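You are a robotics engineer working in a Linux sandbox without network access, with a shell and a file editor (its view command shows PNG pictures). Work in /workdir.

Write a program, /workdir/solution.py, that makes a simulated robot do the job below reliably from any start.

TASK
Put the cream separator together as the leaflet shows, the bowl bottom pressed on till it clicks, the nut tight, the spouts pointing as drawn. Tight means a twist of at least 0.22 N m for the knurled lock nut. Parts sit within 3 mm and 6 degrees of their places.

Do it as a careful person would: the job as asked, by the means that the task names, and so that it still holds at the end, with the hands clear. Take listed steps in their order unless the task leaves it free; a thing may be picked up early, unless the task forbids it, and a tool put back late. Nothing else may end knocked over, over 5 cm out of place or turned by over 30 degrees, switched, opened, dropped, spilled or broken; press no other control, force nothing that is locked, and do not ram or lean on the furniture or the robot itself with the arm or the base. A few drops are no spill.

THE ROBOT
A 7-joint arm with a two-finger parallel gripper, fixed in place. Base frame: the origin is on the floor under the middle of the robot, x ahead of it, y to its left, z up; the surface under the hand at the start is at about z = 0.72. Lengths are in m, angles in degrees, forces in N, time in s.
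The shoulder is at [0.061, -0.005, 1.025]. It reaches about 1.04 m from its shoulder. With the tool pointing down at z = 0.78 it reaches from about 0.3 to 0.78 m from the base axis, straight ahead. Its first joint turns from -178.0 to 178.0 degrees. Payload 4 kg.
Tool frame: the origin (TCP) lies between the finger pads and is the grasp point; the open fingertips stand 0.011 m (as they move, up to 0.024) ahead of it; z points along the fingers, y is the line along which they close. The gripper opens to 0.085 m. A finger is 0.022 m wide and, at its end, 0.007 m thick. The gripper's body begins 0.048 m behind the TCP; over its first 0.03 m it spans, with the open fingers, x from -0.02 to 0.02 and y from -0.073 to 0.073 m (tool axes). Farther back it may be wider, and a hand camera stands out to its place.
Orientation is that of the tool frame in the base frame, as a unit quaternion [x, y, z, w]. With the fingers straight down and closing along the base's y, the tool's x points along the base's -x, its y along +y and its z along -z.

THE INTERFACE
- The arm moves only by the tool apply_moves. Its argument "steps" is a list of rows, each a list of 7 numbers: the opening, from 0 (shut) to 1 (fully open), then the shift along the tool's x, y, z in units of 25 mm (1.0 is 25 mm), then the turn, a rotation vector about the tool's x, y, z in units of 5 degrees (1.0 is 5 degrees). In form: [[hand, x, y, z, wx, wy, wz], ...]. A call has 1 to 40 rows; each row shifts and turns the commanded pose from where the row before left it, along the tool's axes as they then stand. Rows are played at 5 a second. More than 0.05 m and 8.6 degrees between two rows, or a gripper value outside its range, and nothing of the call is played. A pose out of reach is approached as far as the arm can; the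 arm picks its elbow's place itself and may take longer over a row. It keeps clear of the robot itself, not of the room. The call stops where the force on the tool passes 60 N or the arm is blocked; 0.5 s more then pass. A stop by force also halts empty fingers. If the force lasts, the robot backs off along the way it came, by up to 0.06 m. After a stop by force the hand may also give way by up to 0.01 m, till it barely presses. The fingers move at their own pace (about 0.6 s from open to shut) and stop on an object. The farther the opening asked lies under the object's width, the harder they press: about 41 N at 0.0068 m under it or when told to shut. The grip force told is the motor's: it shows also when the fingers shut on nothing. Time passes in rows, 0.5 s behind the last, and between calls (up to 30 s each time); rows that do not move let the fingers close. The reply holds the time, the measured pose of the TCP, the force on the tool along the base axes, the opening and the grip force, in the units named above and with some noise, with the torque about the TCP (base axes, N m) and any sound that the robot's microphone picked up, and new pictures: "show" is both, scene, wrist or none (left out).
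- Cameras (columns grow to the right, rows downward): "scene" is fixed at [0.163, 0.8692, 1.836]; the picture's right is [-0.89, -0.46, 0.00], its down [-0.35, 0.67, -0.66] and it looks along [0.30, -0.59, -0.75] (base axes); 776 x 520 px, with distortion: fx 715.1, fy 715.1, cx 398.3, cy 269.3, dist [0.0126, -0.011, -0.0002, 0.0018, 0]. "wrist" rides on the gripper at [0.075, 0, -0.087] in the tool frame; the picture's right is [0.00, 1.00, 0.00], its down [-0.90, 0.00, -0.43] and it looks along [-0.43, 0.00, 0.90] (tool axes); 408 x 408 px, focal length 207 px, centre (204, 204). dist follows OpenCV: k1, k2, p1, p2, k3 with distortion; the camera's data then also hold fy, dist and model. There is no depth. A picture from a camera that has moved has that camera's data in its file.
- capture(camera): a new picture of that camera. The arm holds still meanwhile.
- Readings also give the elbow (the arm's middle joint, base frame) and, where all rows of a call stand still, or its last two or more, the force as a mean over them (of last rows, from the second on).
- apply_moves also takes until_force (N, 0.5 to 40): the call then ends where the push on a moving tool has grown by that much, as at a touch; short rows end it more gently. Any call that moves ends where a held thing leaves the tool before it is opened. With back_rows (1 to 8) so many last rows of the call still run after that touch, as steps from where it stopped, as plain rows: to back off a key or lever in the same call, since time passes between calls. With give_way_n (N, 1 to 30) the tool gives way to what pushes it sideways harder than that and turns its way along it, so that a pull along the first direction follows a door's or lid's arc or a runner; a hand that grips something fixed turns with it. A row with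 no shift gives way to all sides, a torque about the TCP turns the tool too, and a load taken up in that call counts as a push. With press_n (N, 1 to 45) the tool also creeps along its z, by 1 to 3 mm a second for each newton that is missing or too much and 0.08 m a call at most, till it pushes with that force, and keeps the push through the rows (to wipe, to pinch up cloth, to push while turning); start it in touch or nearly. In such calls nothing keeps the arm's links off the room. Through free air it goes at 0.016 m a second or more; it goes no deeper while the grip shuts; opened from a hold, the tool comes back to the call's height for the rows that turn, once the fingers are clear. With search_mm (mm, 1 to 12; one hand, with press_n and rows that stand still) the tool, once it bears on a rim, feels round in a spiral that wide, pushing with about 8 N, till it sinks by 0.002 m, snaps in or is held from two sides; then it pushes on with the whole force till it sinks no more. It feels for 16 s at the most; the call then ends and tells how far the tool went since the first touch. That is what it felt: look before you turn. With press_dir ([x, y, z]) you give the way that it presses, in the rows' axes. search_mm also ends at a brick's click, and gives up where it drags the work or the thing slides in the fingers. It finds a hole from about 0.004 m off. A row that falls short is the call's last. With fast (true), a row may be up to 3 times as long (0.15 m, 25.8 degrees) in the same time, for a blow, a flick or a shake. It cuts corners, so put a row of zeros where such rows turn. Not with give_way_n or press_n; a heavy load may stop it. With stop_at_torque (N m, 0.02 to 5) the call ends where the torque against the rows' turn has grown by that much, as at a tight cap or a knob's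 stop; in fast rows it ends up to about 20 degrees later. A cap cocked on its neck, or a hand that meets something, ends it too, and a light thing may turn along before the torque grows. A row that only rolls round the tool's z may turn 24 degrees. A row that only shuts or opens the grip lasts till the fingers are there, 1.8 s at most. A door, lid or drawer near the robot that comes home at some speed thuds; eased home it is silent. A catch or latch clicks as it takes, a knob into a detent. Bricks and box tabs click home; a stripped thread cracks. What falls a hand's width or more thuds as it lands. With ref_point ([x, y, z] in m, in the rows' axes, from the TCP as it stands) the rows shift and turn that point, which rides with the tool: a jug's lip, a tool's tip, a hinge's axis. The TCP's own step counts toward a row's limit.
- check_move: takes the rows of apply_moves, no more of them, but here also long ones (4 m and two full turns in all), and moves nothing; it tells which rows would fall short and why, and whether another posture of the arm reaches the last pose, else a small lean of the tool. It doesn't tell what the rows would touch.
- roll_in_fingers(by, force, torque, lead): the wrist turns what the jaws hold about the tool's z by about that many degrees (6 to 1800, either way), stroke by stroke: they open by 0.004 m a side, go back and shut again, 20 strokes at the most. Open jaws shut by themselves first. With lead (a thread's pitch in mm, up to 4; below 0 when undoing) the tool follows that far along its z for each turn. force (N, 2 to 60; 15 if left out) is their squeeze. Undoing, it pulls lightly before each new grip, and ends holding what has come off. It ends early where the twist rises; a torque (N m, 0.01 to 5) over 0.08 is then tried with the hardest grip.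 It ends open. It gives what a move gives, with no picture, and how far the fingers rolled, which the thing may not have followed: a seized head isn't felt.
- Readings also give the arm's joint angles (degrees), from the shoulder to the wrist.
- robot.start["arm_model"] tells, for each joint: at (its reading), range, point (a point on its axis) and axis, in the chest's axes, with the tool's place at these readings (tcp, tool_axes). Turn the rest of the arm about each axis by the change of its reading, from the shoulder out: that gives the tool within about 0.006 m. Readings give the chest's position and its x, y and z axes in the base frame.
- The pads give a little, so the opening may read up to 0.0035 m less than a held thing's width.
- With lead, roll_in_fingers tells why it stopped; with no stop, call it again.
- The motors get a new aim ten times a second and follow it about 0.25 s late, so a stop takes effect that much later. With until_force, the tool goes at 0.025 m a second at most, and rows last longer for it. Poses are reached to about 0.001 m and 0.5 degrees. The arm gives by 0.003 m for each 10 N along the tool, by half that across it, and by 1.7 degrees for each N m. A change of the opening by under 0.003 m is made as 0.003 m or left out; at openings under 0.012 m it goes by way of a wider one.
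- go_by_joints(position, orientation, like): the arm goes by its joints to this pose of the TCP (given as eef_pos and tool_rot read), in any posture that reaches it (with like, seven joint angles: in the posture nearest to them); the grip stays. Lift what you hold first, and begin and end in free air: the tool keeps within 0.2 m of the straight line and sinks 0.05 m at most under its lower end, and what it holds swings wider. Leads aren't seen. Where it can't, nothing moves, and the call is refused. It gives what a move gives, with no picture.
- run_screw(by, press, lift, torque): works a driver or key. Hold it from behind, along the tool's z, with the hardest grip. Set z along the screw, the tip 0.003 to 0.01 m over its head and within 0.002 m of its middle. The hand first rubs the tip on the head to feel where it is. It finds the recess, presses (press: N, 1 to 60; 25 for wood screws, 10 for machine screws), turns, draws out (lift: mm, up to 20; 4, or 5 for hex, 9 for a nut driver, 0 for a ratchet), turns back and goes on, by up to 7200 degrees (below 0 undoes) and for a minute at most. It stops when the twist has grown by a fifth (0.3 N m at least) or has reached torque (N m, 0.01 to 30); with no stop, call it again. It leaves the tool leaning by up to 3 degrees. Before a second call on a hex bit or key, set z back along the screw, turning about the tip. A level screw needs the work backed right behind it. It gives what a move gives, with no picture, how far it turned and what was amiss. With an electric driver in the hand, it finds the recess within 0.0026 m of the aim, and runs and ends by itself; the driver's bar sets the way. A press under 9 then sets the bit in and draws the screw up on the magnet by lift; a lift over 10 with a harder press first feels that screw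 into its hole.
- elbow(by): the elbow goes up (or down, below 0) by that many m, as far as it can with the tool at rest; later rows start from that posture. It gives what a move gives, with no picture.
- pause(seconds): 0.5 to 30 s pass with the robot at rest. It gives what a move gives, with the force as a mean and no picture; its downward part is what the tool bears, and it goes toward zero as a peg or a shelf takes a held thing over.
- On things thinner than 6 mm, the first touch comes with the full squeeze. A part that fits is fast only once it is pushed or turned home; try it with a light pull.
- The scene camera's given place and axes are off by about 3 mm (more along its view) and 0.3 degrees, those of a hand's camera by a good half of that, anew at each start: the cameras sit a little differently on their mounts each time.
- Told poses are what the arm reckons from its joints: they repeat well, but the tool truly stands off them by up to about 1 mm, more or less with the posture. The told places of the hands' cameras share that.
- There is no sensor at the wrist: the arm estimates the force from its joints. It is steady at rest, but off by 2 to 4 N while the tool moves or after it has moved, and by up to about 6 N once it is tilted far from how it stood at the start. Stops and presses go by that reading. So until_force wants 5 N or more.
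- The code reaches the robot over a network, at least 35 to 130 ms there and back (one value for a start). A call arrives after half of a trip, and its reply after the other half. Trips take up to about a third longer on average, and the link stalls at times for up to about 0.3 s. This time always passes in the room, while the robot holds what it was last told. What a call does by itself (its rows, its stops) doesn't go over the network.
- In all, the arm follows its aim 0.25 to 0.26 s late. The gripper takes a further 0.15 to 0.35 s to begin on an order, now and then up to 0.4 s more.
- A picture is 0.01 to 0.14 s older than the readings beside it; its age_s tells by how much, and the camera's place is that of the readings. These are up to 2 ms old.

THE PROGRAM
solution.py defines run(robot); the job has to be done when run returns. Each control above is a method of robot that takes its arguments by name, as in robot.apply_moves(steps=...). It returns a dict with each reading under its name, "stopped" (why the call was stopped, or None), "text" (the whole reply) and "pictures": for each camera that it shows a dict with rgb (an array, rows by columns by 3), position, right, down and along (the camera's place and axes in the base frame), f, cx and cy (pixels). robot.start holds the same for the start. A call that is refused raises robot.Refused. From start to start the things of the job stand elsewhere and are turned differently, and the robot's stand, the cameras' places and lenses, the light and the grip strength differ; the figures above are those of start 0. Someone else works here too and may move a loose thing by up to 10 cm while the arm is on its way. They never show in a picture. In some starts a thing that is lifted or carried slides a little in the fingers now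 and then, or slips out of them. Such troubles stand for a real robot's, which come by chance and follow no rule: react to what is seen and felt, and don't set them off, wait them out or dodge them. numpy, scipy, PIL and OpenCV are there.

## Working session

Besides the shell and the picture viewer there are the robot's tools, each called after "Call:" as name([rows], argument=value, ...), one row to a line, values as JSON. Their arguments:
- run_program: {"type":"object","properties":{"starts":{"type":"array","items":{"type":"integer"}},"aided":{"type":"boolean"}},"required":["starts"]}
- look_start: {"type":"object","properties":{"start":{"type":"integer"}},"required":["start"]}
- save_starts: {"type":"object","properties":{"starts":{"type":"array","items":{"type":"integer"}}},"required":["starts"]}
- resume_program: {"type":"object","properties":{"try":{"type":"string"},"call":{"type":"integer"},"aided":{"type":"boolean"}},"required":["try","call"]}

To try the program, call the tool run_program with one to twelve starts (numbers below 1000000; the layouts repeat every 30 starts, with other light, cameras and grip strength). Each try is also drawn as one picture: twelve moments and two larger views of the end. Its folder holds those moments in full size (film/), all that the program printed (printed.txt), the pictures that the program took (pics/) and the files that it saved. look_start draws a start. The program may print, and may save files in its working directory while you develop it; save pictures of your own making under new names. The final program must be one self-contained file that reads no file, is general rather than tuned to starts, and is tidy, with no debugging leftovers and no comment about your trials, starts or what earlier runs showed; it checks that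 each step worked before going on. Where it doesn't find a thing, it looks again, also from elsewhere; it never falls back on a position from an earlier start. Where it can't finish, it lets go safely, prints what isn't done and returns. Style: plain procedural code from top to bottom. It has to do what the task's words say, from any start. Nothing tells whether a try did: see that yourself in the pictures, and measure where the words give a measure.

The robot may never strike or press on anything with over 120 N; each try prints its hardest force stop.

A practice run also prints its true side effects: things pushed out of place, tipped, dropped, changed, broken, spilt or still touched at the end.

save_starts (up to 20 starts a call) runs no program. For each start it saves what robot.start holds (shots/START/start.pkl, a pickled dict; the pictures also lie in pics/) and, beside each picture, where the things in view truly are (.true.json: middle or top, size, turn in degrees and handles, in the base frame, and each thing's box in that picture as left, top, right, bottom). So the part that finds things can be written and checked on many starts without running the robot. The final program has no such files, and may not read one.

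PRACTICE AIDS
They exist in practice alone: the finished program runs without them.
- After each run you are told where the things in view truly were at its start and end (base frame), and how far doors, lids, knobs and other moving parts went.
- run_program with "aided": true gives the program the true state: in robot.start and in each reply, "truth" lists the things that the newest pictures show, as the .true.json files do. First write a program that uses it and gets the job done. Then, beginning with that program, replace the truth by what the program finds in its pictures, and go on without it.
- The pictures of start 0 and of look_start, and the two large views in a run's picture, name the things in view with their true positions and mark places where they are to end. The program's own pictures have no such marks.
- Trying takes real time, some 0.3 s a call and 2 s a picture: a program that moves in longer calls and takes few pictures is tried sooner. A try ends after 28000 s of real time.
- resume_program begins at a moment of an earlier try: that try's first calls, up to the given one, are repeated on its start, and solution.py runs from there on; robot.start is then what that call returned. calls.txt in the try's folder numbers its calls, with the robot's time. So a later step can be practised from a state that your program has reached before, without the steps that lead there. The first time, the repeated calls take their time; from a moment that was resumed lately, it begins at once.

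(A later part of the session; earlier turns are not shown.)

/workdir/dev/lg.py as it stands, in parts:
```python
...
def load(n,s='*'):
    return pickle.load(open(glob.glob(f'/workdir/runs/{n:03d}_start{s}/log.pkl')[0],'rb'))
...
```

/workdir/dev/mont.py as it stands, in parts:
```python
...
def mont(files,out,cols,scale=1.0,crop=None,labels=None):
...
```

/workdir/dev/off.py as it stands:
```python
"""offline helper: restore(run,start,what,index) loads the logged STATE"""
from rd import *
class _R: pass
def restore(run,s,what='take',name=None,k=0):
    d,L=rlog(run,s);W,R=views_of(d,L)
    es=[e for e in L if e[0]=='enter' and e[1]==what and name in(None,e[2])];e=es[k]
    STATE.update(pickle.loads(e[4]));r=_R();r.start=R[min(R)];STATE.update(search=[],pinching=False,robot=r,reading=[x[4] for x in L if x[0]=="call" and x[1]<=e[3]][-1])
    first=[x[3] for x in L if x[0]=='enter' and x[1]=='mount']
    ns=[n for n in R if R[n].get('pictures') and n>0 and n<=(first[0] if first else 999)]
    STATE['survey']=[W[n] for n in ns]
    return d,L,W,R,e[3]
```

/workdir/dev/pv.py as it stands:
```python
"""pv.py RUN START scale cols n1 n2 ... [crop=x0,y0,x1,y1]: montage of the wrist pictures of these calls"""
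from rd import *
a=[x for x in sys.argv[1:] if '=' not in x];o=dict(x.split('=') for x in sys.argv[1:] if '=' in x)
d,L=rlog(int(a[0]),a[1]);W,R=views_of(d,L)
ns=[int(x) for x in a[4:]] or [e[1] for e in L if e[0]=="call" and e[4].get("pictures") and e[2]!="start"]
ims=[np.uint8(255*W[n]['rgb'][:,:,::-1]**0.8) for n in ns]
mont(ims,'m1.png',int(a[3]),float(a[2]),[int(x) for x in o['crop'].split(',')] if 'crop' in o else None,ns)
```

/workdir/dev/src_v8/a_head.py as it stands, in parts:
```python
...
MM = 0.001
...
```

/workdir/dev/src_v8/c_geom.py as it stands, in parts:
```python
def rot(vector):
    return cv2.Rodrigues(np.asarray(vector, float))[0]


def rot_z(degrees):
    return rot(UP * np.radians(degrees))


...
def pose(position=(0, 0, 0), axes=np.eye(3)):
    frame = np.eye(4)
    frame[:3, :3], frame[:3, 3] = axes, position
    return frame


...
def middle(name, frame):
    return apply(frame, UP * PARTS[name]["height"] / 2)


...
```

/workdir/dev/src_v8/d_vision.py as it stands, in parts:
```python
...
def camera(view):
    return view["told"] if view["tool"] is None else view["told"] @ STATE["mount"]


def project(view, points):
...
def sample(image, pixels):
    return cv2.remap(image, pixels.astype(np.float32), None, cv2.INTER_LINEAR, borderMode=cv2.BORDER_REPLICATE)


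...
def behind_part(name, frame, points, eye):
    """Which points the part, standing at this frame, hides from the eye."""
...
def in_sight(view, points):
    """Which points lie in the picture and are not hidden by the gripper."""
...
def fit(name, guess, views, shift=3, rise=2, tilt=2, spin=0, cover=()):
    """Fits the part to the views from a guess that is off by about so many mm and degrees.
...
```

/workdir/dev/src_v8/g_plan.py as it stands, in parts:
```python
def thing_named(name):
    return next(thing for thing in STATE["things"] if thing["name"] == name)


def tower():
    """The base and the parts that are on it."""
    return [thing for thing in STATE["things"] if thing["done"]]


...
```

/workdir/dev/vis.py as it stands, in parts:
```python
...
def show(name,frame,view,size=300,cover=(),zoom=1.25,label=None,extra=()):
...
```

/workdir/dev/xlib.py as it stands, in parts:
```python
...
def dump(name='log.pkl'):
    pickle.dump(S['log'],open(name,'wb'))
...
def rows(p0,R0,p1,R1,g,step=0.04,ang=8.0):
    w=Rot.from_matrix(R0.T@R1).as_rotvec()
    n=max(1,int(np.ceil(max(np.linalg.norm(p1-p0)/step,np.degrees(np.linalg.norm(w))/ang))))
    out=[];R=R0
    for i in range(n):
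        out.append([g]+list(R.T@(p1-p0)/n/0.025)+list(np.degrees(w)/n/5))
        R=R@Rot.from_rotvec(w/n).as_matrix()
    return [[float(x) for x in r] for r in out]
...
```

View /workdir/dev/m1.png

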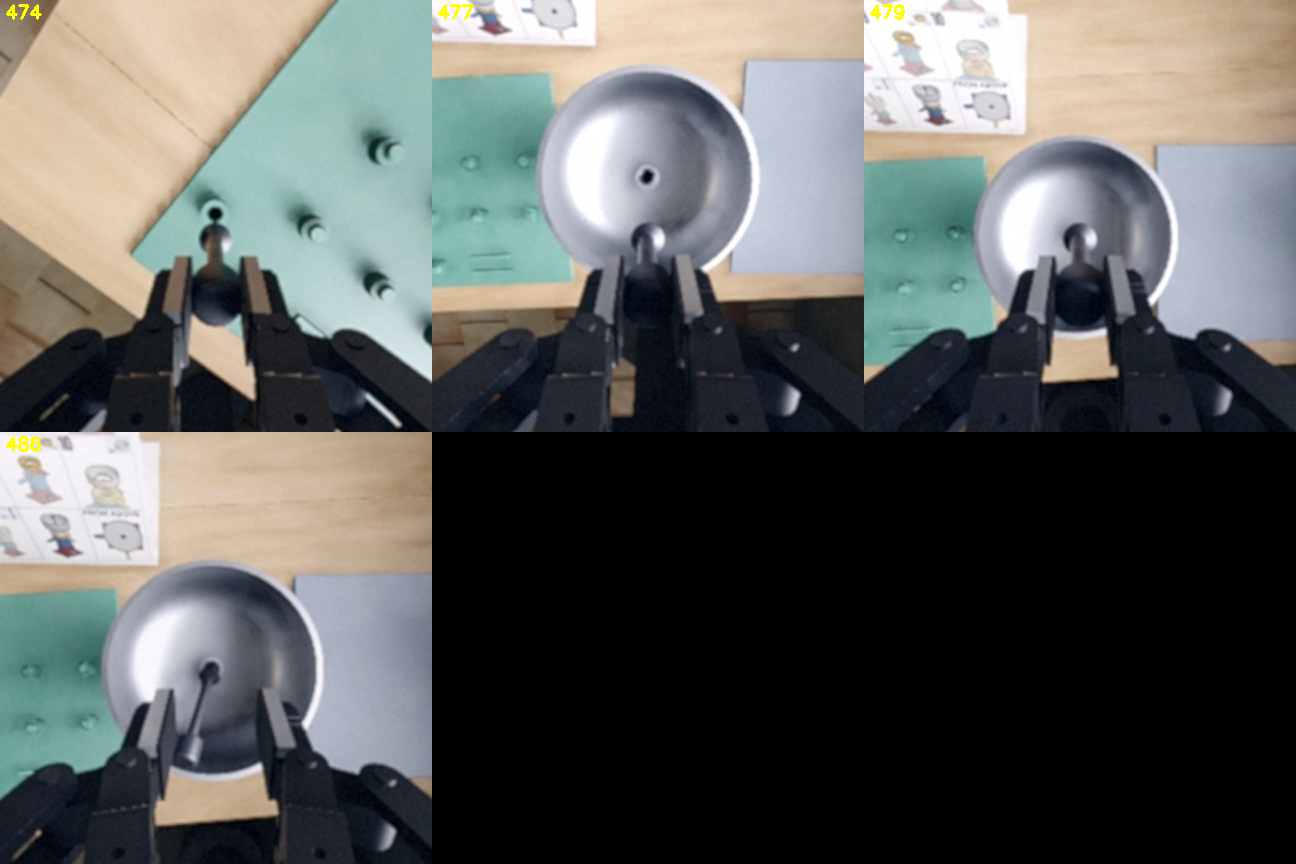

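```bash
cd /workdir/dev; sed -n 140,221p src/d_vision.py; python3 ev.py 55 220 "tap pin" 480 760 | cut -c1-170 | head -60
```

```text
    slope = np.stack([((project(view, world + step) - pixels) * normal).sum(1) for step in np.eye(3) * 1e-4], 1) * 1e4
    slope = np.c_[slope, np.cross(world - middle(name, frame), slope) @ frame[:3, :3]]
    return dict(edge=edge, crossing=crossing, strength=np.maximum(crossing - 1.5 * running, 0), slope=slope,
                weight=1 - 0.8 * sample(view["glare"], pixels[None])[0])


def moved(name, frame, change):
    """The part shifted along the base axes and turned about its own axes through its middle."""
    pivot = pose(UP * PARTS[name]["height"] / 2)
    return shifted(frame @ pivot @ pose(axes=rot(change[3:])) @ inverse(pivot), change[:3])


def nearest_edges(profile, offsets):
    """For each point the offset in pixels of the nearest edge, and the trust in it."""
    crossing = profile["crossing"]
    peak = np.zeros(crossing.shape, bool)
    peak[:, 1:-1] = (crossing[:, 1:-1] >= crossing[:, :-2]) & (crossing[:, 1:-1] > crossing[:, 2:])
    trust = peak * profile["strength"] / (profile["strength"] + FAINT)
    best = np.clip((trust * np.exp(-offsets ** 2 / 3)).argmax(1), 1, len(offsets) - 2)
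    rows = np.arange(len(best))
    before, at, after = crossing[rows, best - 1], crossing[rows, best], crossing[rows, best + 1]
    between = np.clip(0.5 * (before - after) / np.minimum(before - 2 * at + after, -1e-9), -0.5, 0.5)
    return offsets[best] + between * (offsets[1] - offsets[0]), trust[rows, best]


def fit(name, guess, views, shift=3, rise=2, tilt=2, spin=0, cover=()):
    """Fits the part to the views from a guess that is off by about so many mm and degrees.

    Gives the pose, the share of its visible edges that the pictures bear out, and that of its second rim alone.
    """
    spread = np.r_[np.array([shift, shift, rise]) * MM, np.radians([tilt, tilt, spin])] + 1e-6
    random = np.random.default_rng(0)
    frame, total = guess, np.zeros(6)
    for scale in (1.0, 0.3):
        offsets = np.arange(-14, 14.1, 0.5)
        profiles = [p for p in (edge_profiles(name, frame, view, offsets, cover) for view in views) if p]
        if not profiles:
            return guess, 0.0, 0.0
        strength = np.vstack([p["strength"] for p in profiles])
        slope = np.vstack([p["slope"] for p in profiles])
        keep = random.permutation(len(slope))[:500]
        strength, slope = strength[keep] / (strength[keep] + 2 * FAINT), slope[keep]
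        mean, sigma = np.zeros(6), spread * scale
        for blur in (2.5, 2, 1.5, 1, 0.5)[0 if scale == 1 else 2:]:
            table = cv2.GaussianBlur(strength, (0, 1), blur * scale ** 0.5)
            trials = mean + sigma * random.normal(size=(400, 6))
            trials[0] = mean
            index = np.clip(np.rint(trials @ slope.T * 2) + len(offsets) // 2, 0, len(offsets) - 1).astype(int)
            merit = table[np.arange(len(slope)), index].mean(1) - 0.004 * (((total + trials) / spread) ** 2).sum(1)
            best = trials[np.argsort(-merit)[:20]]
            mean, sigma = best[:6].mean(0), best.std(0) + 0.05 * spread * scale
        frame, total = moved(name, frame, mean), total + mean
    offsets = np.arange(-2.5, 2.6, 0.5)
    for _ in range(3):
        profiles = [p for p in (edge_profiles(name, frame, view, offsets, cover) for view in views) if p]
        if not profiles:
            return guess, 0.0, 0.0
        for profile in profiles:
            profile["miss"], profile["trust"] = nearest_edges(profile, offsets)
        slope, miss, trust = (np.concatenate([p[key] for p in profiles]) for key in ("slope", "miss", "trust"))
        change = np.zeros(6)
        for _ in range(4):
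            weight = trust / (1 + ((miss - slope @ change) / 0.6) ** 2)
            change = np.linalg.solve(slope.T @ (slope * weight[:, None]) + np.diag(spread ** -2),
                                     slope.T @ (weight * miss) - total / spread ** 2)
        frame, total = moved(name, frame, change), total + change
    weight, edge = (np.concatenate([p[key] for p in profiles]) for key in ("weight", "edge"))
    borne = trust * np.exp(-(miss - slope @ change) ** 2)
    return frame, np.average(borne, weights=weight), borne[edge == 1].sum() / (weight[edge == 1].sum() + 3)


def calibrate(views):
    """Finds how the wrist camera sits on its mount from where it sees the open finger pads."""
    mounts = np.array([inverse(view["tool"]) @ view["told"] for view in views])
    told = pose(mounts[:, :3, 3].mean(0), Rotation.from_matrix(mounts[:, :3, :3]).mean().as_matrix())
    in_tool = [dict(view, tool=None, told=told) for view in views]
    starts = [pose(told[:3, 2] * depth) for depth in (-0.005, 0, 0.005)]
    pads, score, _ = max((fit("finger pads", start, in_tool, 3, 3, 0) for start in starts), key=lambda f: f[1])
    STATE["eye"] = inverse(pads) @ told
    STATE["mount"] = inverse(told) @ STATE["eye"]
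    return score

483       true ([0.495, 0.386, 0.776], 0)
491 plan_grip  -> w19 d9 (-0.0,-0.0,102.4)l0.0h-140
494 plan_grip  -> w19 d9 (0.0,0.0,102.4)l0.0h-140
502       true ([0.495, 0.386, 0.847], 0)
504 put  -> the held thing left the tool; the commanded pose is now the measured one
510       true ([0.631, 0.077, 0.738], 84)
542 candidates  -> [(0.36, '(645.1,33.2,744.4)l97.6h174')]
542 candidates  -> [(0.3, '(846.5,299.9,839.2)l143.6h-170'), (0.26, '(857.4,294.4,822.9)l143.5h-170')]
550 candidates  -> [(0.29, '(697.4,32.8,717.6)l1.3h-0'), (0.25, '(703.5,-90.9,750.6)l33.7h1')]
550 candidates  -> [(0.29, '(697.4,1.3,747.6)l76.1h1')]
550 candidates  -> [(0.31, '(583.5,38.2,816.2)l172.3h-8'), (0.3, '(651.7,43.8,769.4)l117.8h13'), (0.29, '(700.1,36.6,822.4)l
558 candidates  -> [(0.35, '(883.7,157.6,748.3)l23.9h0')]
558 candidates  -> [(0.29, '(829.9,326.7,838.7)l156.7h-41')]
578 candidates  -> [(0.35, '(860.0,315.1,755.1)l19.0h-180'), (0.29, '(907.9,277.9,724.8)l25.0h179')]
578 candidates  -> [(0.29, '(828.9,313.9,847.3)l158.5h-144'), (0.26, '(852.6,290.5,845.5)l155.0h177')]
588 find_again  -> True
588 plan_grip  -> w19 d9 (-0.5,-2.8,102.2)l10.0h80
591 put  -> it is not where it was
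609 candidates  -> [(0.36, '(855.3,320.3,747.0)l15.4h1'), (0.31, '(883.2,160.9,726.3)l9.9h0'), (0.28, '(846.5,148.1,718.3)l3
625 candidates  -> [(0.26, '(862.4,310.5,755.7)l29.5h-179')]
625 candidates  -> [(0.36, '(644.8,33.0,744.9)l98.8h173')]
625 candidates  -> [(0.3, '(846.9,299.9,838.3)l143.2h-170'), (0.26, '(815.3,313.0,837.7)l147.2h-178')]
633 candidates  -> [(0.26, '(643.3,46.8,719.4)l8.2h-0')]
633 candidates  -> [(0.26, '(697.1,2.2,751.0)l79.3h1')]
633 candidates  -> [(0.32, '(574.1,32.5,817.7)l179.0h153'), (0.29, '(700.8,36.7,817.6)l170.9h-45'), (0.29, '(667.6,42.1,832.
641 candidates  -> [(0.35, '(883.5,156.5,748.0)l24.2h-0')]
661 candidates  -> [(0.28, '(853.0,290.4,845.5)l155.0h178')]
671 candidates  -> [(0.28, '(919.2,111.7,720.0)l37.3h-1'), (0.27, '(883.7,158.7,743.0)l21.1h0')]
671 candidates  -> [(0.29, '(849.4,182.1,845.6)l153.0h9'), (0.25, '(832.4,324.7,840.3)l159.4h-37')]
671 find_again  -> True
671 plan_grip  -> w19 d9 (-0.9,0.3,103.1)l20.0h-20
674 put  -> it is not where it was
708 candidates  -> [(0.29, '(846.3,300.1,839.3)l143.5h-169'), (0.25, '(857.5,294.8,822.4)l143.3h-170')]
718 candidates  -> [(0.35, '(883.2,157.1,748.7)l23.8h-0')]
718 candidates  -> [(0.29, '(830.3,326.6,839.0)l157.1h-42')]
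738 candidates  -> [(0.33, '(859.6,314.8,754.7)l18.8h-180')]
738 candidates  -> [(0.28, '(854.7,291.6,840.5)l154.6h174'), (0.25, '(841.0,316.5,819.0)l157.8h166')]
748 find_again  -> True
748 plan_grip  -> w19 d9 (-0.5,-2.9,102.1)l10.0h80
751 plan_grip  -> w19 d9 (-1.7,-4.6,101.6)l20.0h70
753 put  -> it is not where it was
```

```bash
cd /workdir/dev; python3 pv.py 55 220 0.95 4 510 512 514 516 544 546 548 550 crop=0,0,408,330 | tail -1
```

```text
(no output)
```

View /workdir/dev/m1.png

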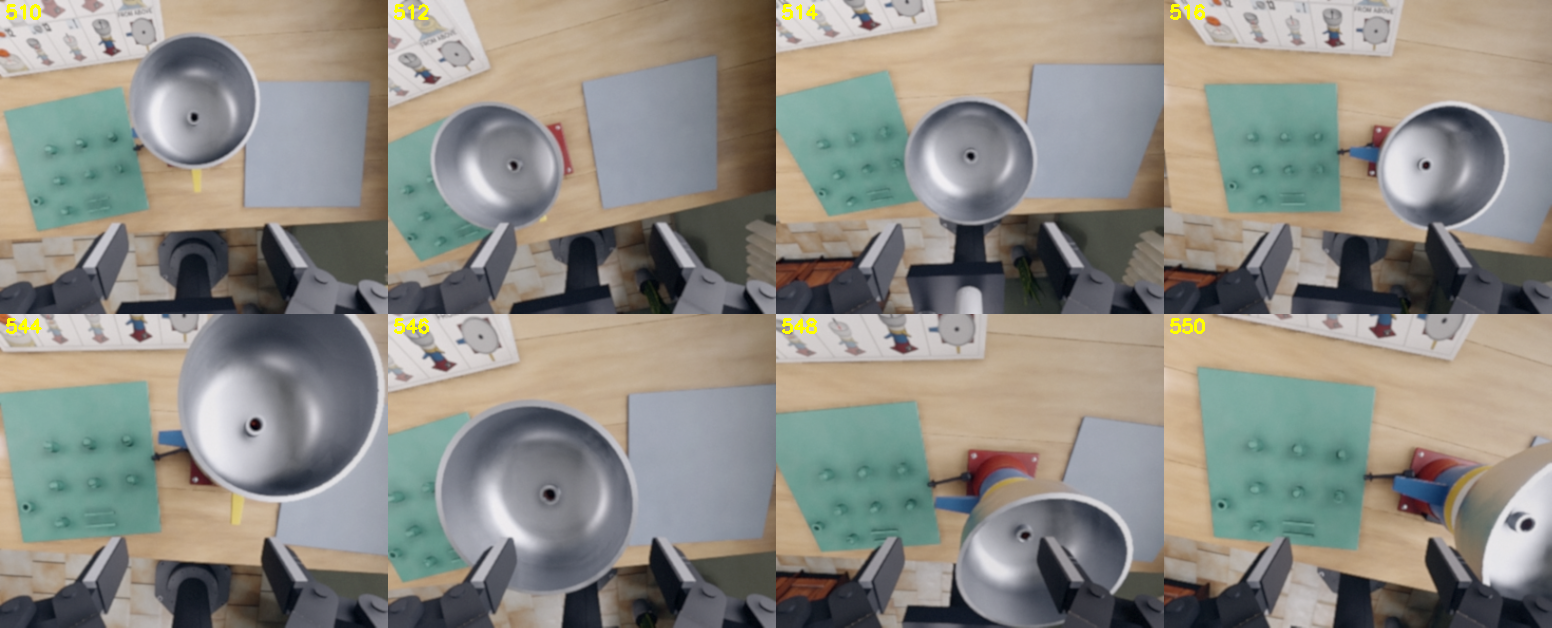

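```bash
cd /workdir/dev
cat > t58.py <<'P'
from rd import *
for d in sorted(glob.glob('/workdir/runs/04[3-8]_start*')+glob.glob('/workdir/runs/055_start*')):
    try: L=pickle.load(open(d+'/log.pkl','rb'))
    except Exception: continue
    es=[e for e in L if e[0]=='enter' and e[1]=='find_again' and e[2]=='tap pin']
    for k,e in enumerate(es[:4]):
        T=[(t['centre'],t['tilt'],t['yaw']) for x in L if x[0]=='call' and e[3]<=x[1]<e[3]+45 for t in x[4].get('truth',[]) if t['name']=='tap pin']
        S=pickle.loads(e[4]);print(d[-12:],k,e[3],T[:1],'base',np.round(S['things'][0]['frame'][:2,3],3))
P
python3 t58.py; cat src/g_plan.py | sed -n 1,177p
```

```text
/046_start60 0 582 [([0.542, 0.101, 0.737], 90, 178.0)] base [ 0.58  -0.085]
/046_start60 1 616 [([0.62, 0.332, 0.737], 90, -140.0)] base [ 0.58  -0.085]
047_start100 0 465 [([0.585, 0.299, 0.737], 90, 88.0)] base [ 0.63  -0.034]
055_start220 0 507 [([0.631, 0.077, 0.738], 84, -151.0)] base [ 0.63  -0.035]
055_start220 1 592 [([0.631, 0.077, 0.738], 84, -151.0)] base [ 0.63  -0.035]
055_start220 2 675 [([0.631, 0.077, 0.738], 84, -151.0)] base [ 0.63  -0.035]
055_start220 3 754 [([0.631, 0.077, 0.738], 84, -151.0)] base [ 0.63  -0.035]
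055_start222 0 495 [([0.649, 0.028, 0.967], 51, -131.0)] base [0.679 0.015]
055_start222 1 523 [([0.649, 0.028, 0.967], 51, -131.0)] base [0.679 0.015]
055_start222 2 552 [([0.649, 0.028, 0.967], 51, -131.0)] base [0.679 0.015]
055_start222 3 582 [([0.649, 0.028, 0.967], 51, -131.0)] base [0.679 0.015]
055_start239 0 581 [([0.215, 0.553, 0.01], 90, -22.0)] base [0.53  0.114]
055_start239 1 699 [([0.215, 0.553, 0.01], 90, -22.0)] base [0.53  0.114]
055_start239 2 815 [([0.215, 0.553, 0.01], 90, -22.0)] base [0.53  0.114]
055_start239 3 926 [([0.215, 0.553, 0.01], 90, -22.0)] base [0.53  0.114]
def thing_named(name):
    return next(thing for thing in STATE["things"] if thing["name"] == name)


def tower():
    """The base and the parts that are on it."""
    return [thing for thing in STATE["things"] if thing["done"]]


def tower_top():
    return max(thing["frame"][2, 3] + PARTS[thing["name"]]["height"] for thing in tower())


def seat_of(thing):
    """Where the part belongs: on the part that takes it and, within their play, on the separator's axis."""
    seat = SEATS[thing["name"]]
    place, bowl = thing_named(seat["on"])["frame"][:2, 3], thing_named("bowl bottom")
    if bowl["done"]:
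        drift = bowl["frame"][:2, 3] - place
        place = place + drift * (1 if seat["on"] == "bowl hood" else MM / max(np.linalg.norm(drift), MM))
    discs = sum(other["name"] == thing["name"] and other is not thing for other in tower())
    return pose([*place, TABLE + (seat["height"] + discs * DISC_STEP) * MM],
                rot_z(heading(thing_named("base")["frame"]) + seat.get("points", 0)))


def on_tower(thing):
    return apart(thing["frame"], thing_named("base")["frame"]) < 0.03 and thing["frame"][2, 3] > TABLE + 0.06


def holds(frame, grip, tilt, side):
    """Poses of the tool, in the frame of a part that lies so, that grip it at this tilt from all around."""
    waist = np.array([0, side * grip.get("wall", 0), grip["waist"]]) * MM
    found = []
    for turn in range(0, 360, 10):
        hold = pose(axes=rot_z(turn)) @ pose(waist, rot([0, -np.radians(tilt), 0])) @ DOWN
        lower_corner = -np.clip(14 * (frame @ hold)[2, 0], -5, 5)
        found.append(hold @ pose(-np.array([lower_corner, 0, fingertip(grip["width"] * MM) / MM - grip["depth"]]) * MM))
    return np.array(found)


def approach(frame, target):
    """The direction from which the tool comes to this pose to grip a part that lies so."""
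    way = frame[:3, 2] if lean(frame) < 25 else UP - target[:3, 2]
    return way / np.linalg.norm(way)


def crowding(gap):
    """The cost of passing things this closely."""
    return np.where(gap < 0.001, 55 - 4 * gap / MM, 6 * np.maximum(1 - gap / 0.02, 0) ** 2)


def twisting(tools):
    """The cost of turning the camera away from the hand's outer side."""
    return np.array([(wrap(heading(at @ DOWN) - bearing(at)) / 100) ** 2 for at in tools])


def clearance_at_tower(tools, width, thing, near):
    """The room for the hand at the separator, where only its fingers may come close, and only to the near parts."""
    balls = hand_balls(width)
    body = clearance(tools, balls[balls[:, 3] > 0.02], [thing])
    return np.where(body < 0.001, body, clearance(tools, balls, near + [thing]))


def plan_seating(thing, grip, hold):
    """How to turn the seat's frame for a part held in this way: the cost and the part's pose, or None."""
    seat = seat_of(thing)
    slant = lean(hold @ DOWN)
    if slant > SEATS[thing["name"]].get("slant", 30) + 12:
        return None
    over = max(tower_top() - seat[2, 3], 0) + 0.035
    turns = [0] if "points" in SEATS[thing["name"]] else np.arange(0, 360, 15) + bearing(seat) - heading(seat)
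    frames = np.array([seat @ pose(axes=rot_z(turn)) for turn in turns])
    tools = frames @ hold
    costs = crowding(clearance_at_tower(tools, grip["width"] * MM, thing, tower())) + twisting(tools) + slant / 10
    for i in np.argsort(costs):
        if costs[i] < 55 and reachable([tools[i], shifted(tools[i], UP * over)]):
            return costs[i], frames[i]
    return None


def plan_setting_down(thing, grip, hold):
    """Where to let go of a part held in this way, in the open and if possible so that it comes to stand upright.

    Gives the cost and the part's pose, or None.
    """
    name = thing["name"]
    balls = np.vstack([hand_balls((grip["width"] + grip["play"]) * MM), part_balls(name, inverse(hold))])
    spots = apply(STATE["table"], np.array([(x, y, 0.02) for x in np.arange(-0.2, 0.16, 0.05)
                                            for y in np.arange(-0.45, 0.46, 0.05)]))
    room = room_around(np.stack([spots, spots + UP * 0.2], 1), np.array([0, 0.04]), [thing])
    spot_costs = 8 * np.exp((PARTS[name]["radius"] - room) / 0.04)
    spot_costs += 4 * np.linalg.norm(spots - thing["frame"][:3, 3], axis=1)
    spot_costs += 20 * np.maximum(np.linalg.norm((spots - SHOULDER)[:, :2], axis=1) - 0.62, 0)
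    tilts = [(12 + abs(tilt) / 6, side * tilt) for tilt in (0, 20, 40, 52, 64) for side in (1, -1)][1:]
    if name in ("lock nut", "bowl hood") and lean(thing["frame"]) > 120:
        tilts += [(20, 90), (20, -90)]
    if name == "cone disc":
        tilts += [(25, 70), (25, -70), (32, 76), (32, -76)]
    postures = [(cost, rot(hold[:3, 1] * np.radians(tilt))) for cost, tilt in tilts]
    frames, costs = [], []
    for cost, axes in postures + [(52, thing["frame"][:3, :3])]:
        heights = apply(pose(axes=axes) @ hold, balls[:, :3])[:, 2] - balls[:, 3] - 0.006 * (balls[:, 3] > 0.01)
        drop = extent(name, pose(axes=axes))[0] - heights.min()
        for i in np.argsort(spot_costs)[:16] if drop < 0.04 and lean(pose(axes=axes) @ hold @ DOWN) < 80 else []:
            place = [*spots[i, :2], TABLE + TRAY - heights.min()]
            frames += [pose(place, rot_z(turn) @ axes) for turn in range(0, 360, 20)]
            costs += 18 * [cost + drop / 0.004 + spot_costs[i]]
    if not frames:
        return None
    tools = np.array(frames) @ hold
    costs = costs + crowding(clearance(tools, balls, [thing])) + twisting(tools)
    for i in np.argsort(costs)[:300]:
        if costs[i] < 65 and reachable([tools[i], shifted(tools[i], UP * 0.06)]):
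            return costs[i], frames[i]
    return None


def fingertips(grip):
    """The corners of the area in the tool frame that the fingertips sweep as they take this grip."""
    return np.array([(x, side * y * MM, fingertip(grip["width"] * MM)) for x in (-0.0112, 0.0112) for side in (-1, 1)
                     for y in (grip["width"] / 2, (grip["width"] + grip["play"]) / 2 + 9)])


def ground_gap(thing, tools, corners, views):
    """How far these corners of the tool stay over the table, or over a mat where the views show no wood."""
    points = np.vstack([apply(at, corners) for at in tools])
    spots = np.c_[points[:, :2], np.full(len(points), TABLE + TRAY)]
    votes = np.zeros(len(points))
    for view in views if points[:, 2].min() < TABLE + TRAY + 0.003 else []:
        free = in_sight(view, spots) & ~behind_part(thing["name"], thing["frame"], spots, camera(view)[:3, 3])
        colours = sample(view["rgb"], project(view, spots)[None])[0] + 0.02
        votes += free * np.sign(colours[:, 0] / colours[:, 1] - 1.04)
    return (points[:, 2] - TABLE - TRAY * (votes <= 0)).reshape(len(tools), -1).min(1)


def cost_of_taking(thing, grip, tools, views):
    """What speaks against gripping the part with the tool at each of these poses."""
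    width = (grip["width"] + grip["play"]) * MM
    racks = [rack for rack in STATE["racks"] if apart(rack["frame"], thing["frame"]) < 0.007]
    gaps, near = [], [part for part in tower() if part["name"] != "bowl bottom"]
    for back in (0, 0.03, 0.06):
        poses = [shifted(at, approach(thing["frame"], at) * back) for at in tools]
        gaps.append(clearance_at_tower(poses, width, thing, near) if on_tower(thing) else
                    clearance(poses, hand_balls(width), [thing] + racks))
    costs = crowding(np.min(gaps, 0)) + crowding(8 * (ground_gap(thing, tools, fingertips(grip), views) + 0.0022))
    costs += twisting(tools) + [lean(at @ DOWN) / 10 for at in tools]
    swept = np.linspace(fingertips(grip)[::2], fingertips(grip)[1::2], 7)
    for part in near if on_tower(thing) else []:
        costs += [60 * inside(part["name"], apply(inverse(part["frame"]) @ at, swept)).any() for at in tools]
    if any(rack["name"] == "rails" for rack in racks):
        costs += 60 * (tools[:, :3, 1] @ STATE["table"][:3, 1]) ** 2
    for tried in thing["tried"]:
        costs += 4 * np.maximum(tools[:, :3, 0] @ tried[:3, 0], 0) ** 8
    return costs


def plan_grip(thing, views):
    """The grip, and the tool's pose in the part's frame, that suit best both taking the part and placing it."""
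    frame = thing["frame"]
    options = []
    for rank, grip in enumerate(GRIPS[thing["name"]]):
        for tilt in (0, 10, 20, 30, -15, -30, *range(45, 181, 15), *range(-45, -180, -15)):
            near_enough = abs(tilt) <= grip["slant"] and abs(abs(tilt) - lean(frame)) < 72
            for side in ((1, -1) if "wall" in grip else (1,)) if near_enough else ():
                around = holds(frame, grip, tilt, side)
                costs = cost_of_taking(thing, grip, frame @ around, views) + 2 * rank
                options += [(cost, grip, hold, (rank, tilt, side)) for cost, hold in zip(costs, around)]
    least, best, ends = 75, (None, None), {}
    for cost, grip, hold, kind in sorted(options, key=lambda option: option[0]):
        target = frame @ hold
        if cost + ends.get(kind, 0) < least and reachable([target, shifted(target, approach(frame, target) * 0.07)]):
            end = plan_seating(thing, grip, hold) or plan_setting_down(thing, grip, hold) or [99]
            if "mark" not in PARTS[thing["name"]] or end[0] == 99:
                ends[kind] = end[0]
            if cost + end[0] < least:
                least, best = cost + end[0], (grip, hold)
    return best
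```

```bash
cd /workdir/dev; cat > pins.py <<'P'
"""pin searches with the true poses (fitted around the true centre)"""
from off import *
CASES=[(46,60,0),(46,60,1),(47,100,0),(55,220,0),(55,222,0)]
def case(run,s,k):
    d,L,W,R,n=restore(run,s,'find_again','tap pin',k)
    end=[x[1] for x in L if x[0]=='call'][-1];m=0
    for x in L:
        if x[0]=='call': m=x[1]
        if x[0]=='say' and x[1].startswith('find_again tap pin') and m>n: end=m;break
    ns=[i for i in R if n<i<=end and R[i].get('pictures') and 'refused' not in (R[i]['stopped'] or '')]
    T=[t for i in R if i>n for t in R[i].get('truth',[]) if t['name']=='tap pin'][0]
    thing=thing_named('tap pin');last=thing['frame'];thing['frame']=None
    return L,W,ns,T,last
def towercover(): return [(t['name'],t['frame']) for t in tower()]
if __name__=='__main__':
    ims=[];out={}
    for c in CASES:
        L,W,ns,T,last=case(*c);ctr=np.array(T['centre']);cov=towercover()
        vis=lambda v:in_sight(v,ctr[None])[0] and not any(behind_part(a,b,ctr[None],camera(v)[:3,3])[0] for a,b in cov)
        vs=sorted([W[i] for i in ns if vis(W[i])],key=lambda v:np.linalg.norm(camera(v)[:3,3]-ctr))[:5]
        best=[]
        for side in range(0,360,6):
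            for t in {T['tilt'],180-T['tilt']}:
                ax=rot_z(side)@rot([0,np.radians(t),0]);g=pose(ctr-ax[:,2]*0.0485,ax)
                f,sc,_=fit('tap pin',g,vs,1,1,2,0,cov);best.append((sc,f))
        sc,f=max(best,key=lambda b:b[0]);out[c]=f;print(c,len(ns),round(sc,2),fmt(f),np.round(middle('tap pin',f)-ctr,4),[v['n'] for v in vs])
        ims+=[show('tap pin',f,v,300,cov) for v in vs]+[np.zeros((300,300,3),np.uint8)]*(5-len(vs))
    pickle.dump(out,open('pins.pkl','wb'));mont(ims,'m1.png',5)
P
python3 pins.py
```

```text
(46, 60, 0) 8 0.55 (543.5,149.8,736.8) l89.8 h-91.9 [-0.0001  0.0003 -0.    ] [593, 597, 599, 595, 591]
(46, 60, 1) 8 0.57 (588.7,369.9,737.2) l89.7 h-50.0 [-0.0001  0.0007  0.0005] [629, 631, 627, 633, 625]
(47, 100, 0) 20 0.43 (536.4,301.6,738.1) l91.3 h-1.9 [-0.0001  0.001  -0.0001] [504, 480, 478, 502, 506]
(55, 220, 0) 36 0.43 (615.6,124.0,732.0) l83.7 h-72.1 [-0.0006  0.0011 -0.0007] [524, 518, 526, 562, 528]
(55, 222, 0) 12 0.44 (684.0,13.5,936.1) l50.0 h160.7 [ 0.0005 -0.0007  0.0003] [515, 520, 522, 518, 510]
```

View /workdir/dev/m1.png

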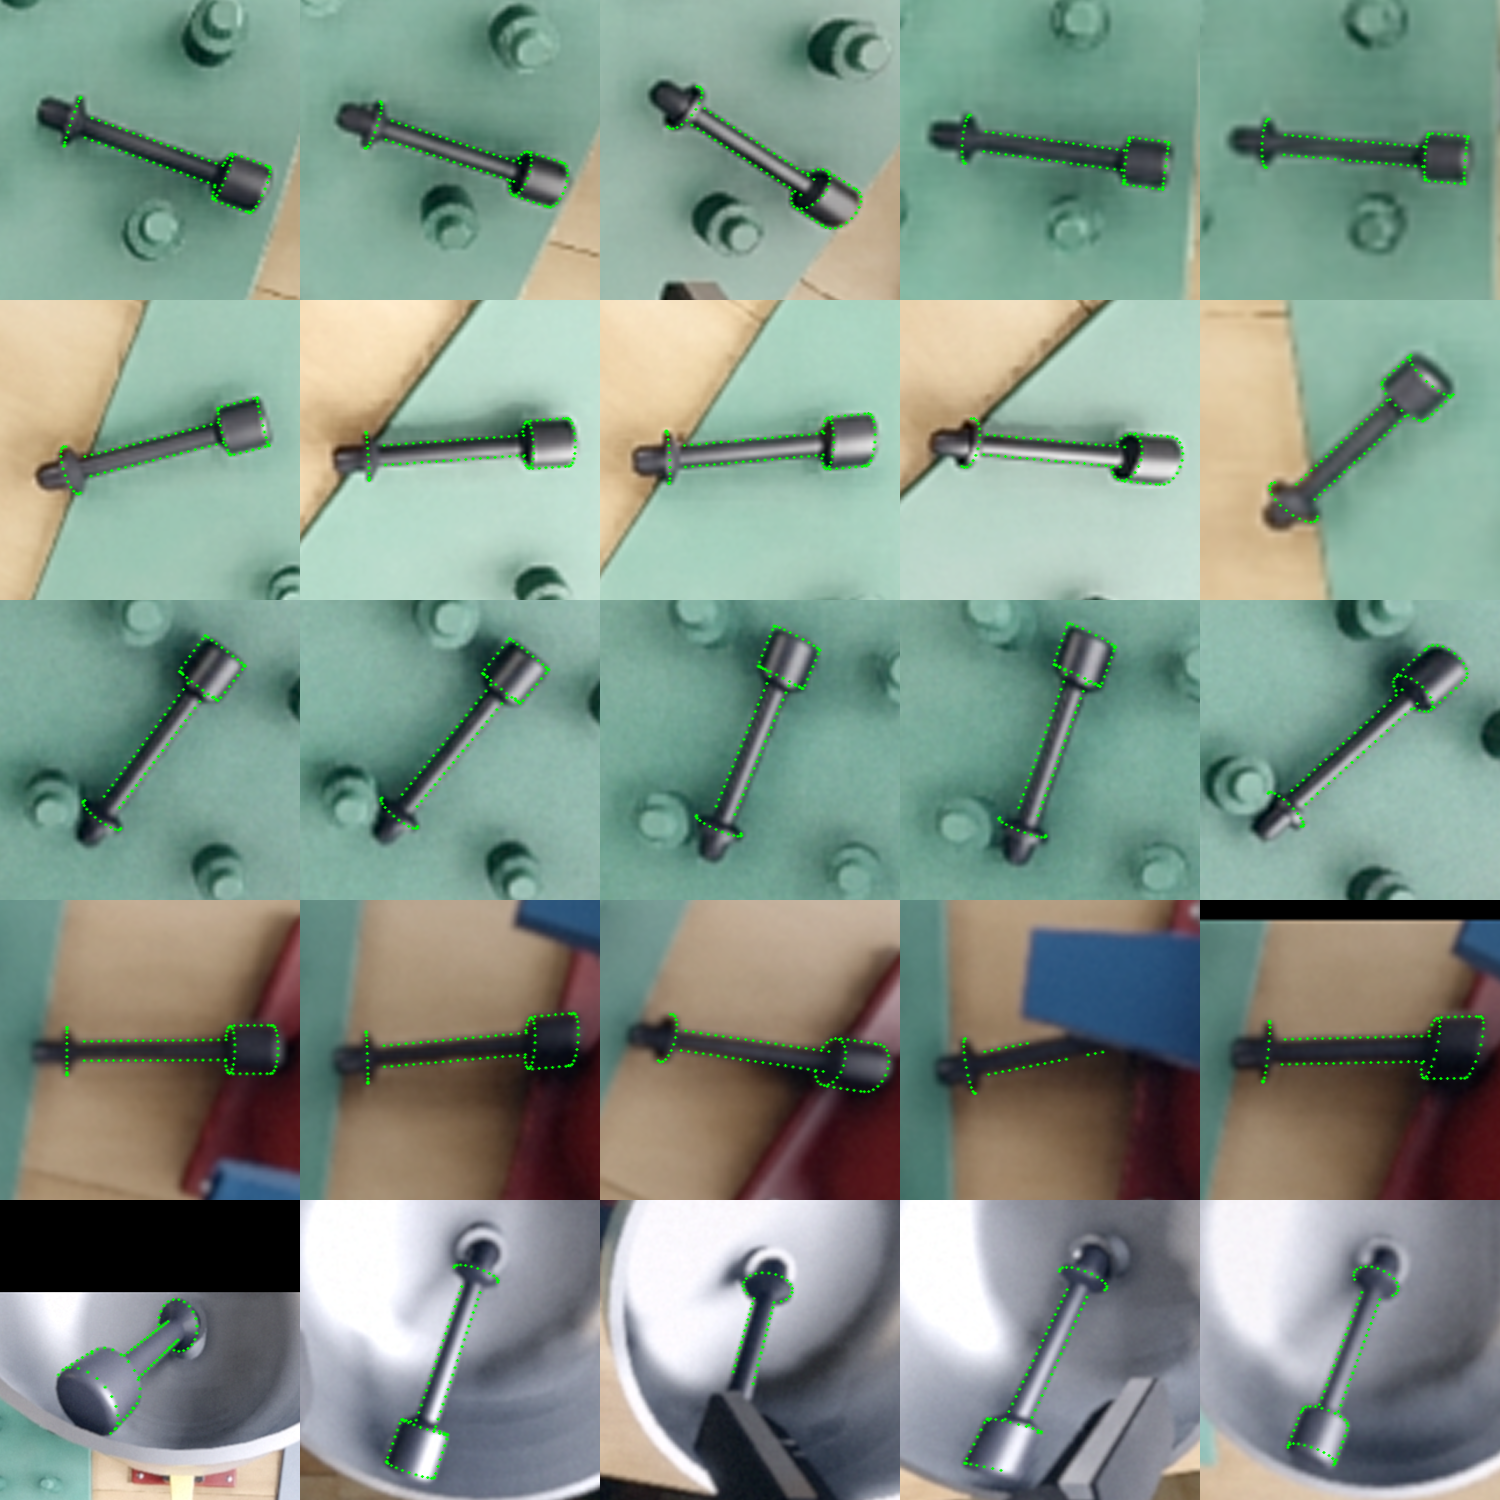

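```bash
cd /workdir/dev; cat > t59.py <<'P'
"""mean edge strength across the pin's flanks as a function of height and radius"""
from pins import *
P=pickle.load(open('pins.pkl','rb'));rows=[]
H,Rr=np.arange(-6,104,0.5),np.arange(-14,14.01,0.25)
for c in CASES:
    L,W,ns,T,last=case(*c);f=P[c];ctr=middle('tap pin',f);cov=towercover()
    vis=lambda v:in_sight(v,ctr[None])[0] and not any(behind_part(a,b,ctr[None],camera(v)[:3,3])[0] for a,b in cov)
    vs=sorted([W[i] for i in ns if vis(W[i])],key=lambda v:np.linalg.norm(camera(v)[:3,3]-ctr))[:6]
    acc=0;E=0
    for v in vs:
        e=camera(v)[:3,3]-ctr;e/=np.linalg.norm(e)
        if abs(e@f[:3,2])>0.4: continue
        s=np.cross(e,f[:3,2]);s/=np.linalg.norm(s)
        pts=f[:3,3]+H[None,:,None]*MM*f[:3,2]+Rr[:,None,None]*MM*s
        px=project(v,pts);acc=acc+np.dstack([sample(v['rgb'],px)]);E=E+np.sqrt((sample(v['dx'],px)**2+sample(v['dy'],px)**2).sum(2))
    if np.ndim(acc):
        E=E+E[::-1];rows.append(cv2.resize(np.uint8(255*np.dstack([E/E.max()]*3)),None,fx=5,fy=2.5))
        print(c,[ (h,float(Rr[56+6+np.argmax(E[56+6:,(H>=h-2)&(H<=h+2)].mean(1))])) for h in (4,9,25,35,50,65,72,85,91)])
im=np.vstack(rows)
for h in range(0,101,10): cv2.line(im,((h+6)*10,0),((h+6)*10,len(im)),(0,120,0),1)
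cv2.imwrite('m1.png',im)
P
python3 t59.py
```

```text
(46, 60, 0) [(4, 5.25), (9, 6.0), (25, 4.5), (35, 4.5), (50, 4.5), (65, 4.75), (72, 4.5), (85, 9.25), (91, 9.5)]
(46, 60, 1) [(4, 5.0), (9, 5.75), (25, 4.5), (35, 4.75), (50, 4.75), (65, 5.0), (72, 4.5), (85, 9.5), (91, 9.75)]
(47, 100, 0) [(4, 5.5), (9, 1.5), (25, 1.5), (35, 1.5), (50, 1.5), (65, 1.5), (72, 1.5), (85, 5.25), (91, 1.5)]
(55, 220, 0) [(4, 5.0), (9, 5.5), (25, 3.75), (35, 3.75), (50, 3.75), (65, 3.75), (72, 4.0), (85, 9.0), (91, 9.25)]
(55, 222, 0) [(4, 6.0), (9, 6.25), (25, 3.5), (35, 3.75), (50, 4.0), (65, 1.5), (72, 1.5), (85, 1.5), (91, 1.5)]
```

View /workdir/dev/m1.png

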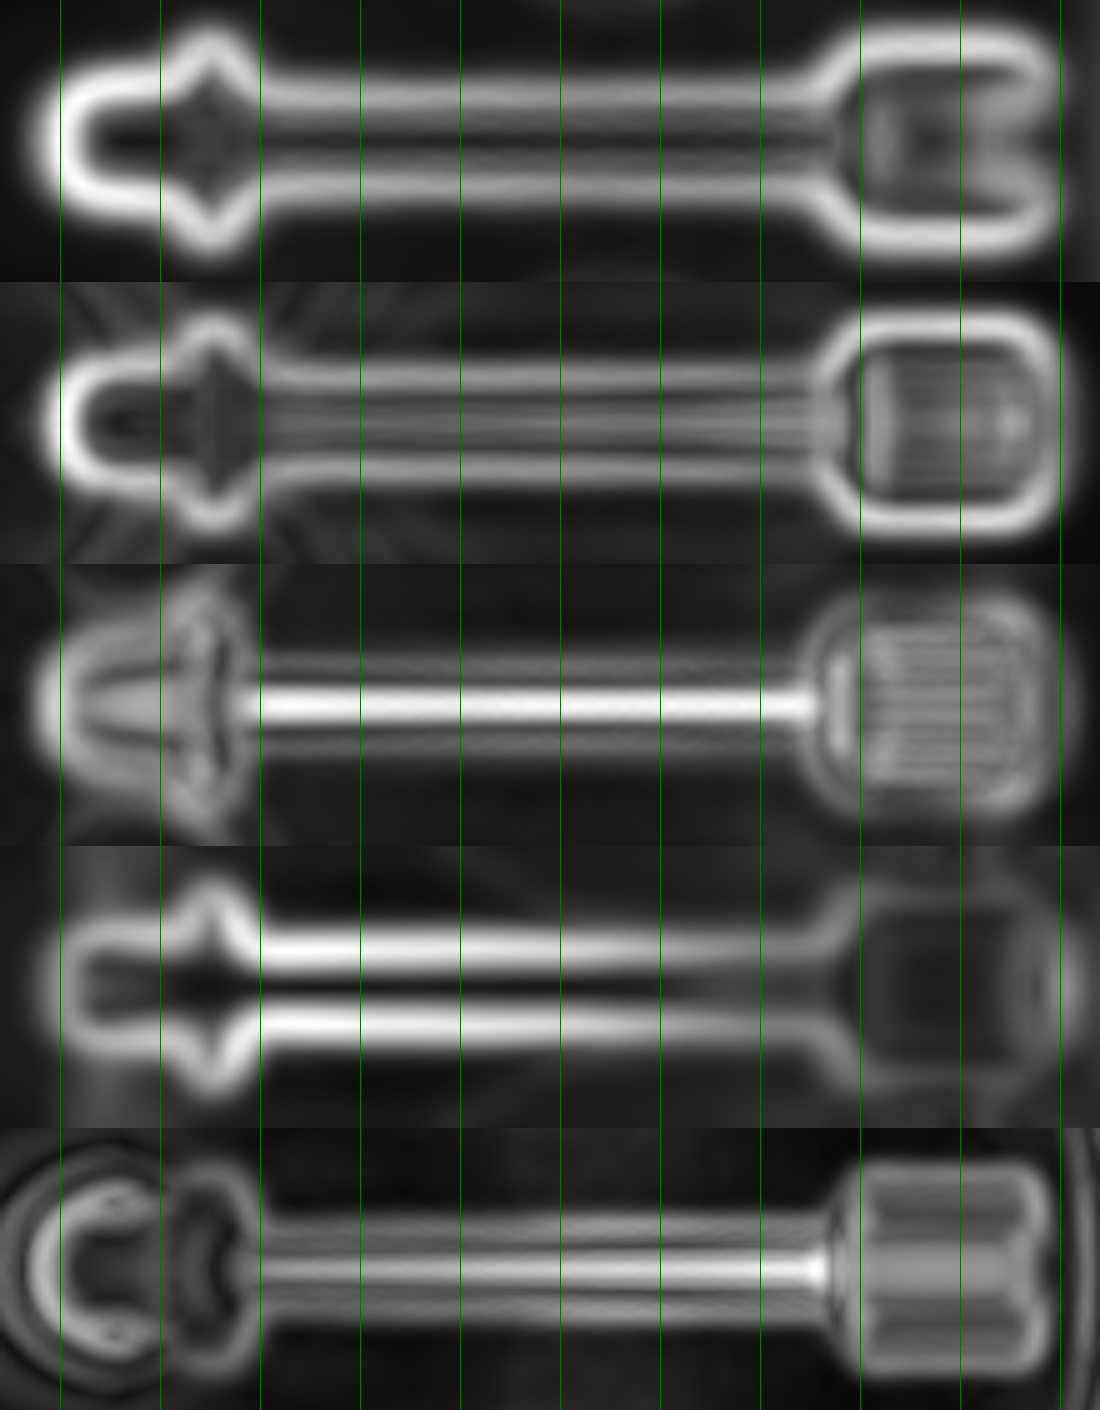

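```bash
cd /workdir/dev; python3 rd.py 55 220 504 530 | grep -v "^    fit" | cut -c1-150 | head -30; python3 rd.py 55 222 494 523 | grep -v "^    fit" | cut -c1-150 | head -30
```

```text
504 go_by t1117 (603.5,141.5,1116.2) l0.2 h11.0 F[0, -3, 0] w10.1/0  the held thing left the tool; the commanded pose is now the measured one heard=th
  # put tap pin -> the held thing left the tool; the commanded pose is now the measured one cpu 2.0
505 apply t1118 (601.7,148.3,1115.0) l0.2 h11.5 F[0, -2, 1] w32.8/0   mean force=[0.31, -1.44, 0.44]
506 apply t1119 (601.7,147.9,1154.5) l0.2 h11.5 F[1, -1, -1] w32.8/0  
507 apply t1120 (604.1,141.9,1156.7) l0.2 h11.0 F[0, 0, 0] w32.8/0  
508 apply t1122 (603.5,141.5,1156.3) l0.3 h11.0 F[-1, 0, 0] w85.1/0   mean force=[-0.55, -0.03, 0.0]
509 go_by t1125 (501.2,-27.9,1141.5) l19.9 h-3.1 F[2, 0, 0] w85.1/0  
511 go_by t1128 (585.6,-132.6,1141.7) l10.0 h-13.5 F[0, 0, 0] w85.1/0  
513 go_by t1132 (631.3,-35.0,1141.2) l0.4 h-2.9 F[0, -1, 1] w85.1/0  
515 go_by t1134 (595.2,67.4,1141.8) l10.2 h7.7 F[0, 0, 0] w85.1/0  
  # candidates milk tank -> [(0.63, '(630.7,-34.3,917.7)l0.4h-0')] cpu 0.7
  # find_tower  -> True cpu 2.5
517 go_by t1142 (477.9,107.4,930.3) l20.2 h15.1 F[1, 0, 0] w85.1/0  
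519 go_by t1144 (478.4,107.3,1020.3) l20.1 h15.1 F[0, 0, -1] w85.1/0  
520 go_by t1146 (591.9,34.2,1049.7) l10.1 h4.5 F[-1, 0, 0] w85.1/0  
522 go_by t1150 (642.3,152.5,1020.1) l0.2 h15.1 F[0, -2, 0] w85.1/0  
523 go_by t1151 (641.9,151.7,929.9) l0.0 h14.9 F[1, -1, 0] w85.1/0  
525 go_by t1154 (539.1,227.4,929.9) l10.1 h25.8 F[0, -1, 0] w85.1/0  
  # candidates tap pin -> [] cpu 3.7
  # candidates tap pin -> [] cpu 8.3
  # candidates tap pin -> [] cpu 7.8
527 go_by t1179 (449.7,124.2,990.5) l0.2 h18.4 F[1, 0, 0] w85.1/0  
529 go_by t1182 (448.3,374.9,989.8) l0.1 h44.6 F[0, -1, 1] w85.1/0  
  # sits_at tap pin -> False cpu 0.6
  # check tap pin -> it does not sit right cpu 1.0
495 apply t1112 (636.6,113.6,1103.9) l10.0 h11.6 F[2, 1, 2] w32.4/0  
496 apply t1114 (636.6,113.6,1104.0) l10.0 h11.6 F[2, 1, 2] w84.7/0   mean force=[1.93, 0.84, 1.92]
497 go_by t1116 (550.0,10.5,1141.7) l20.0 h1.7 F[2, 0, 4] w84.7/0  
499 go_by t1119 (643.3,-86.6,1141.2) l10.2 h-7.8 F[1, 0, 2] w84.7/0  
501 go_by t1122 (640.5,14.0,1141.5) l0.1 h1.9 F[2, 1, 1] w84.7/0  
503 go_by t1125 (636.4,113.9,1141.2) l9.7 h11.6 F[2, 0, 2] w84.7/0  
  # candidates milk tank -> [(0.63, '(679.3,15.3,917.9)l0.4h-0')] cpu 1.4
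  # find_tower  -> True cpu 4.2
505 go_by t1132 (550.0,10.4,1138.6) l20.0 h1.7 F[4, 0, 3] w84.7/0  
507 go_by t1135 (643.4,-86.6,1138.0) l10.0 h-7.9 F[2, 0, 2] w84.7/0  
509 go_by t1138 (639.9,14.0,1137.6) l0.2 h1.9 F[1, 0, 2] w84.7/0  
511 go_by t1141 (636.8,113.6,1137.8) l9.9 h11.6 F[2, -2, 2] w84.7/0  
  # sits_at tap pin -> False cpu 0.4
  # candidates tap pin -> [] cpu 4.8
  # candidates tap pin -> [(0.26, '(689.6,13.5,956.3)l68.5h-0')] cpu 14.8
  # candidates tap pin -> [] cpu 7.2
513 go_by t1175 (548.0,9.3,1020.3) l19.8 h1.9 F[3, 0, 1] w84.7/0  
514 go_by t1176 (548.6,9.4,959.8) l19.7 h1.9 F[2, -2, 2] w84.7/0  
516 go_by t1178 (548.2,9.2,1020.2) l19.8 h1.9 F[2, 1, 1] w84.7/0  
517 go_by t1181 (640.8,-88.4,1050.0) l10.1 h-8.2 F[3, 0, 3] w84.7/0  
519 go_by t1184 (697.5,14.2,1049.2) l0.3 h1.5 F[1, -1, 0] w84.7/0  
521 go_by t1188 (634.8,112.5,1050.2) l10.0 h11.5 F[1, 0, 1] w84.7/0  
  # candidates tap pin -> [(0.61, '(622.4,-4.8,737.9)l4.5h-0'), (0.45, '(675.1,108.0,753.5)l20.6h-1'), (0.38, '(682.7,-54.7,748.6)l13.2h0')] cpu 4.8
  # candidates tap pin -> [(0.41, '(664.4,161.5,786.6)l104.8h5'), (0.32, '(725.5,-124.4,730.3)l93.3h-2')] cpu 8.3
  # candidates tap pin -> [(0.47, '(616.6,-7.9,817.3)l175.7h38')] cpu 4.8
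  # find_again tap pin -> True cpu 57.3
  # plan_grip tap pin -> None cpu 0.6
  # grasp tap pin -> there is no way to grip it cpu 0.6
```

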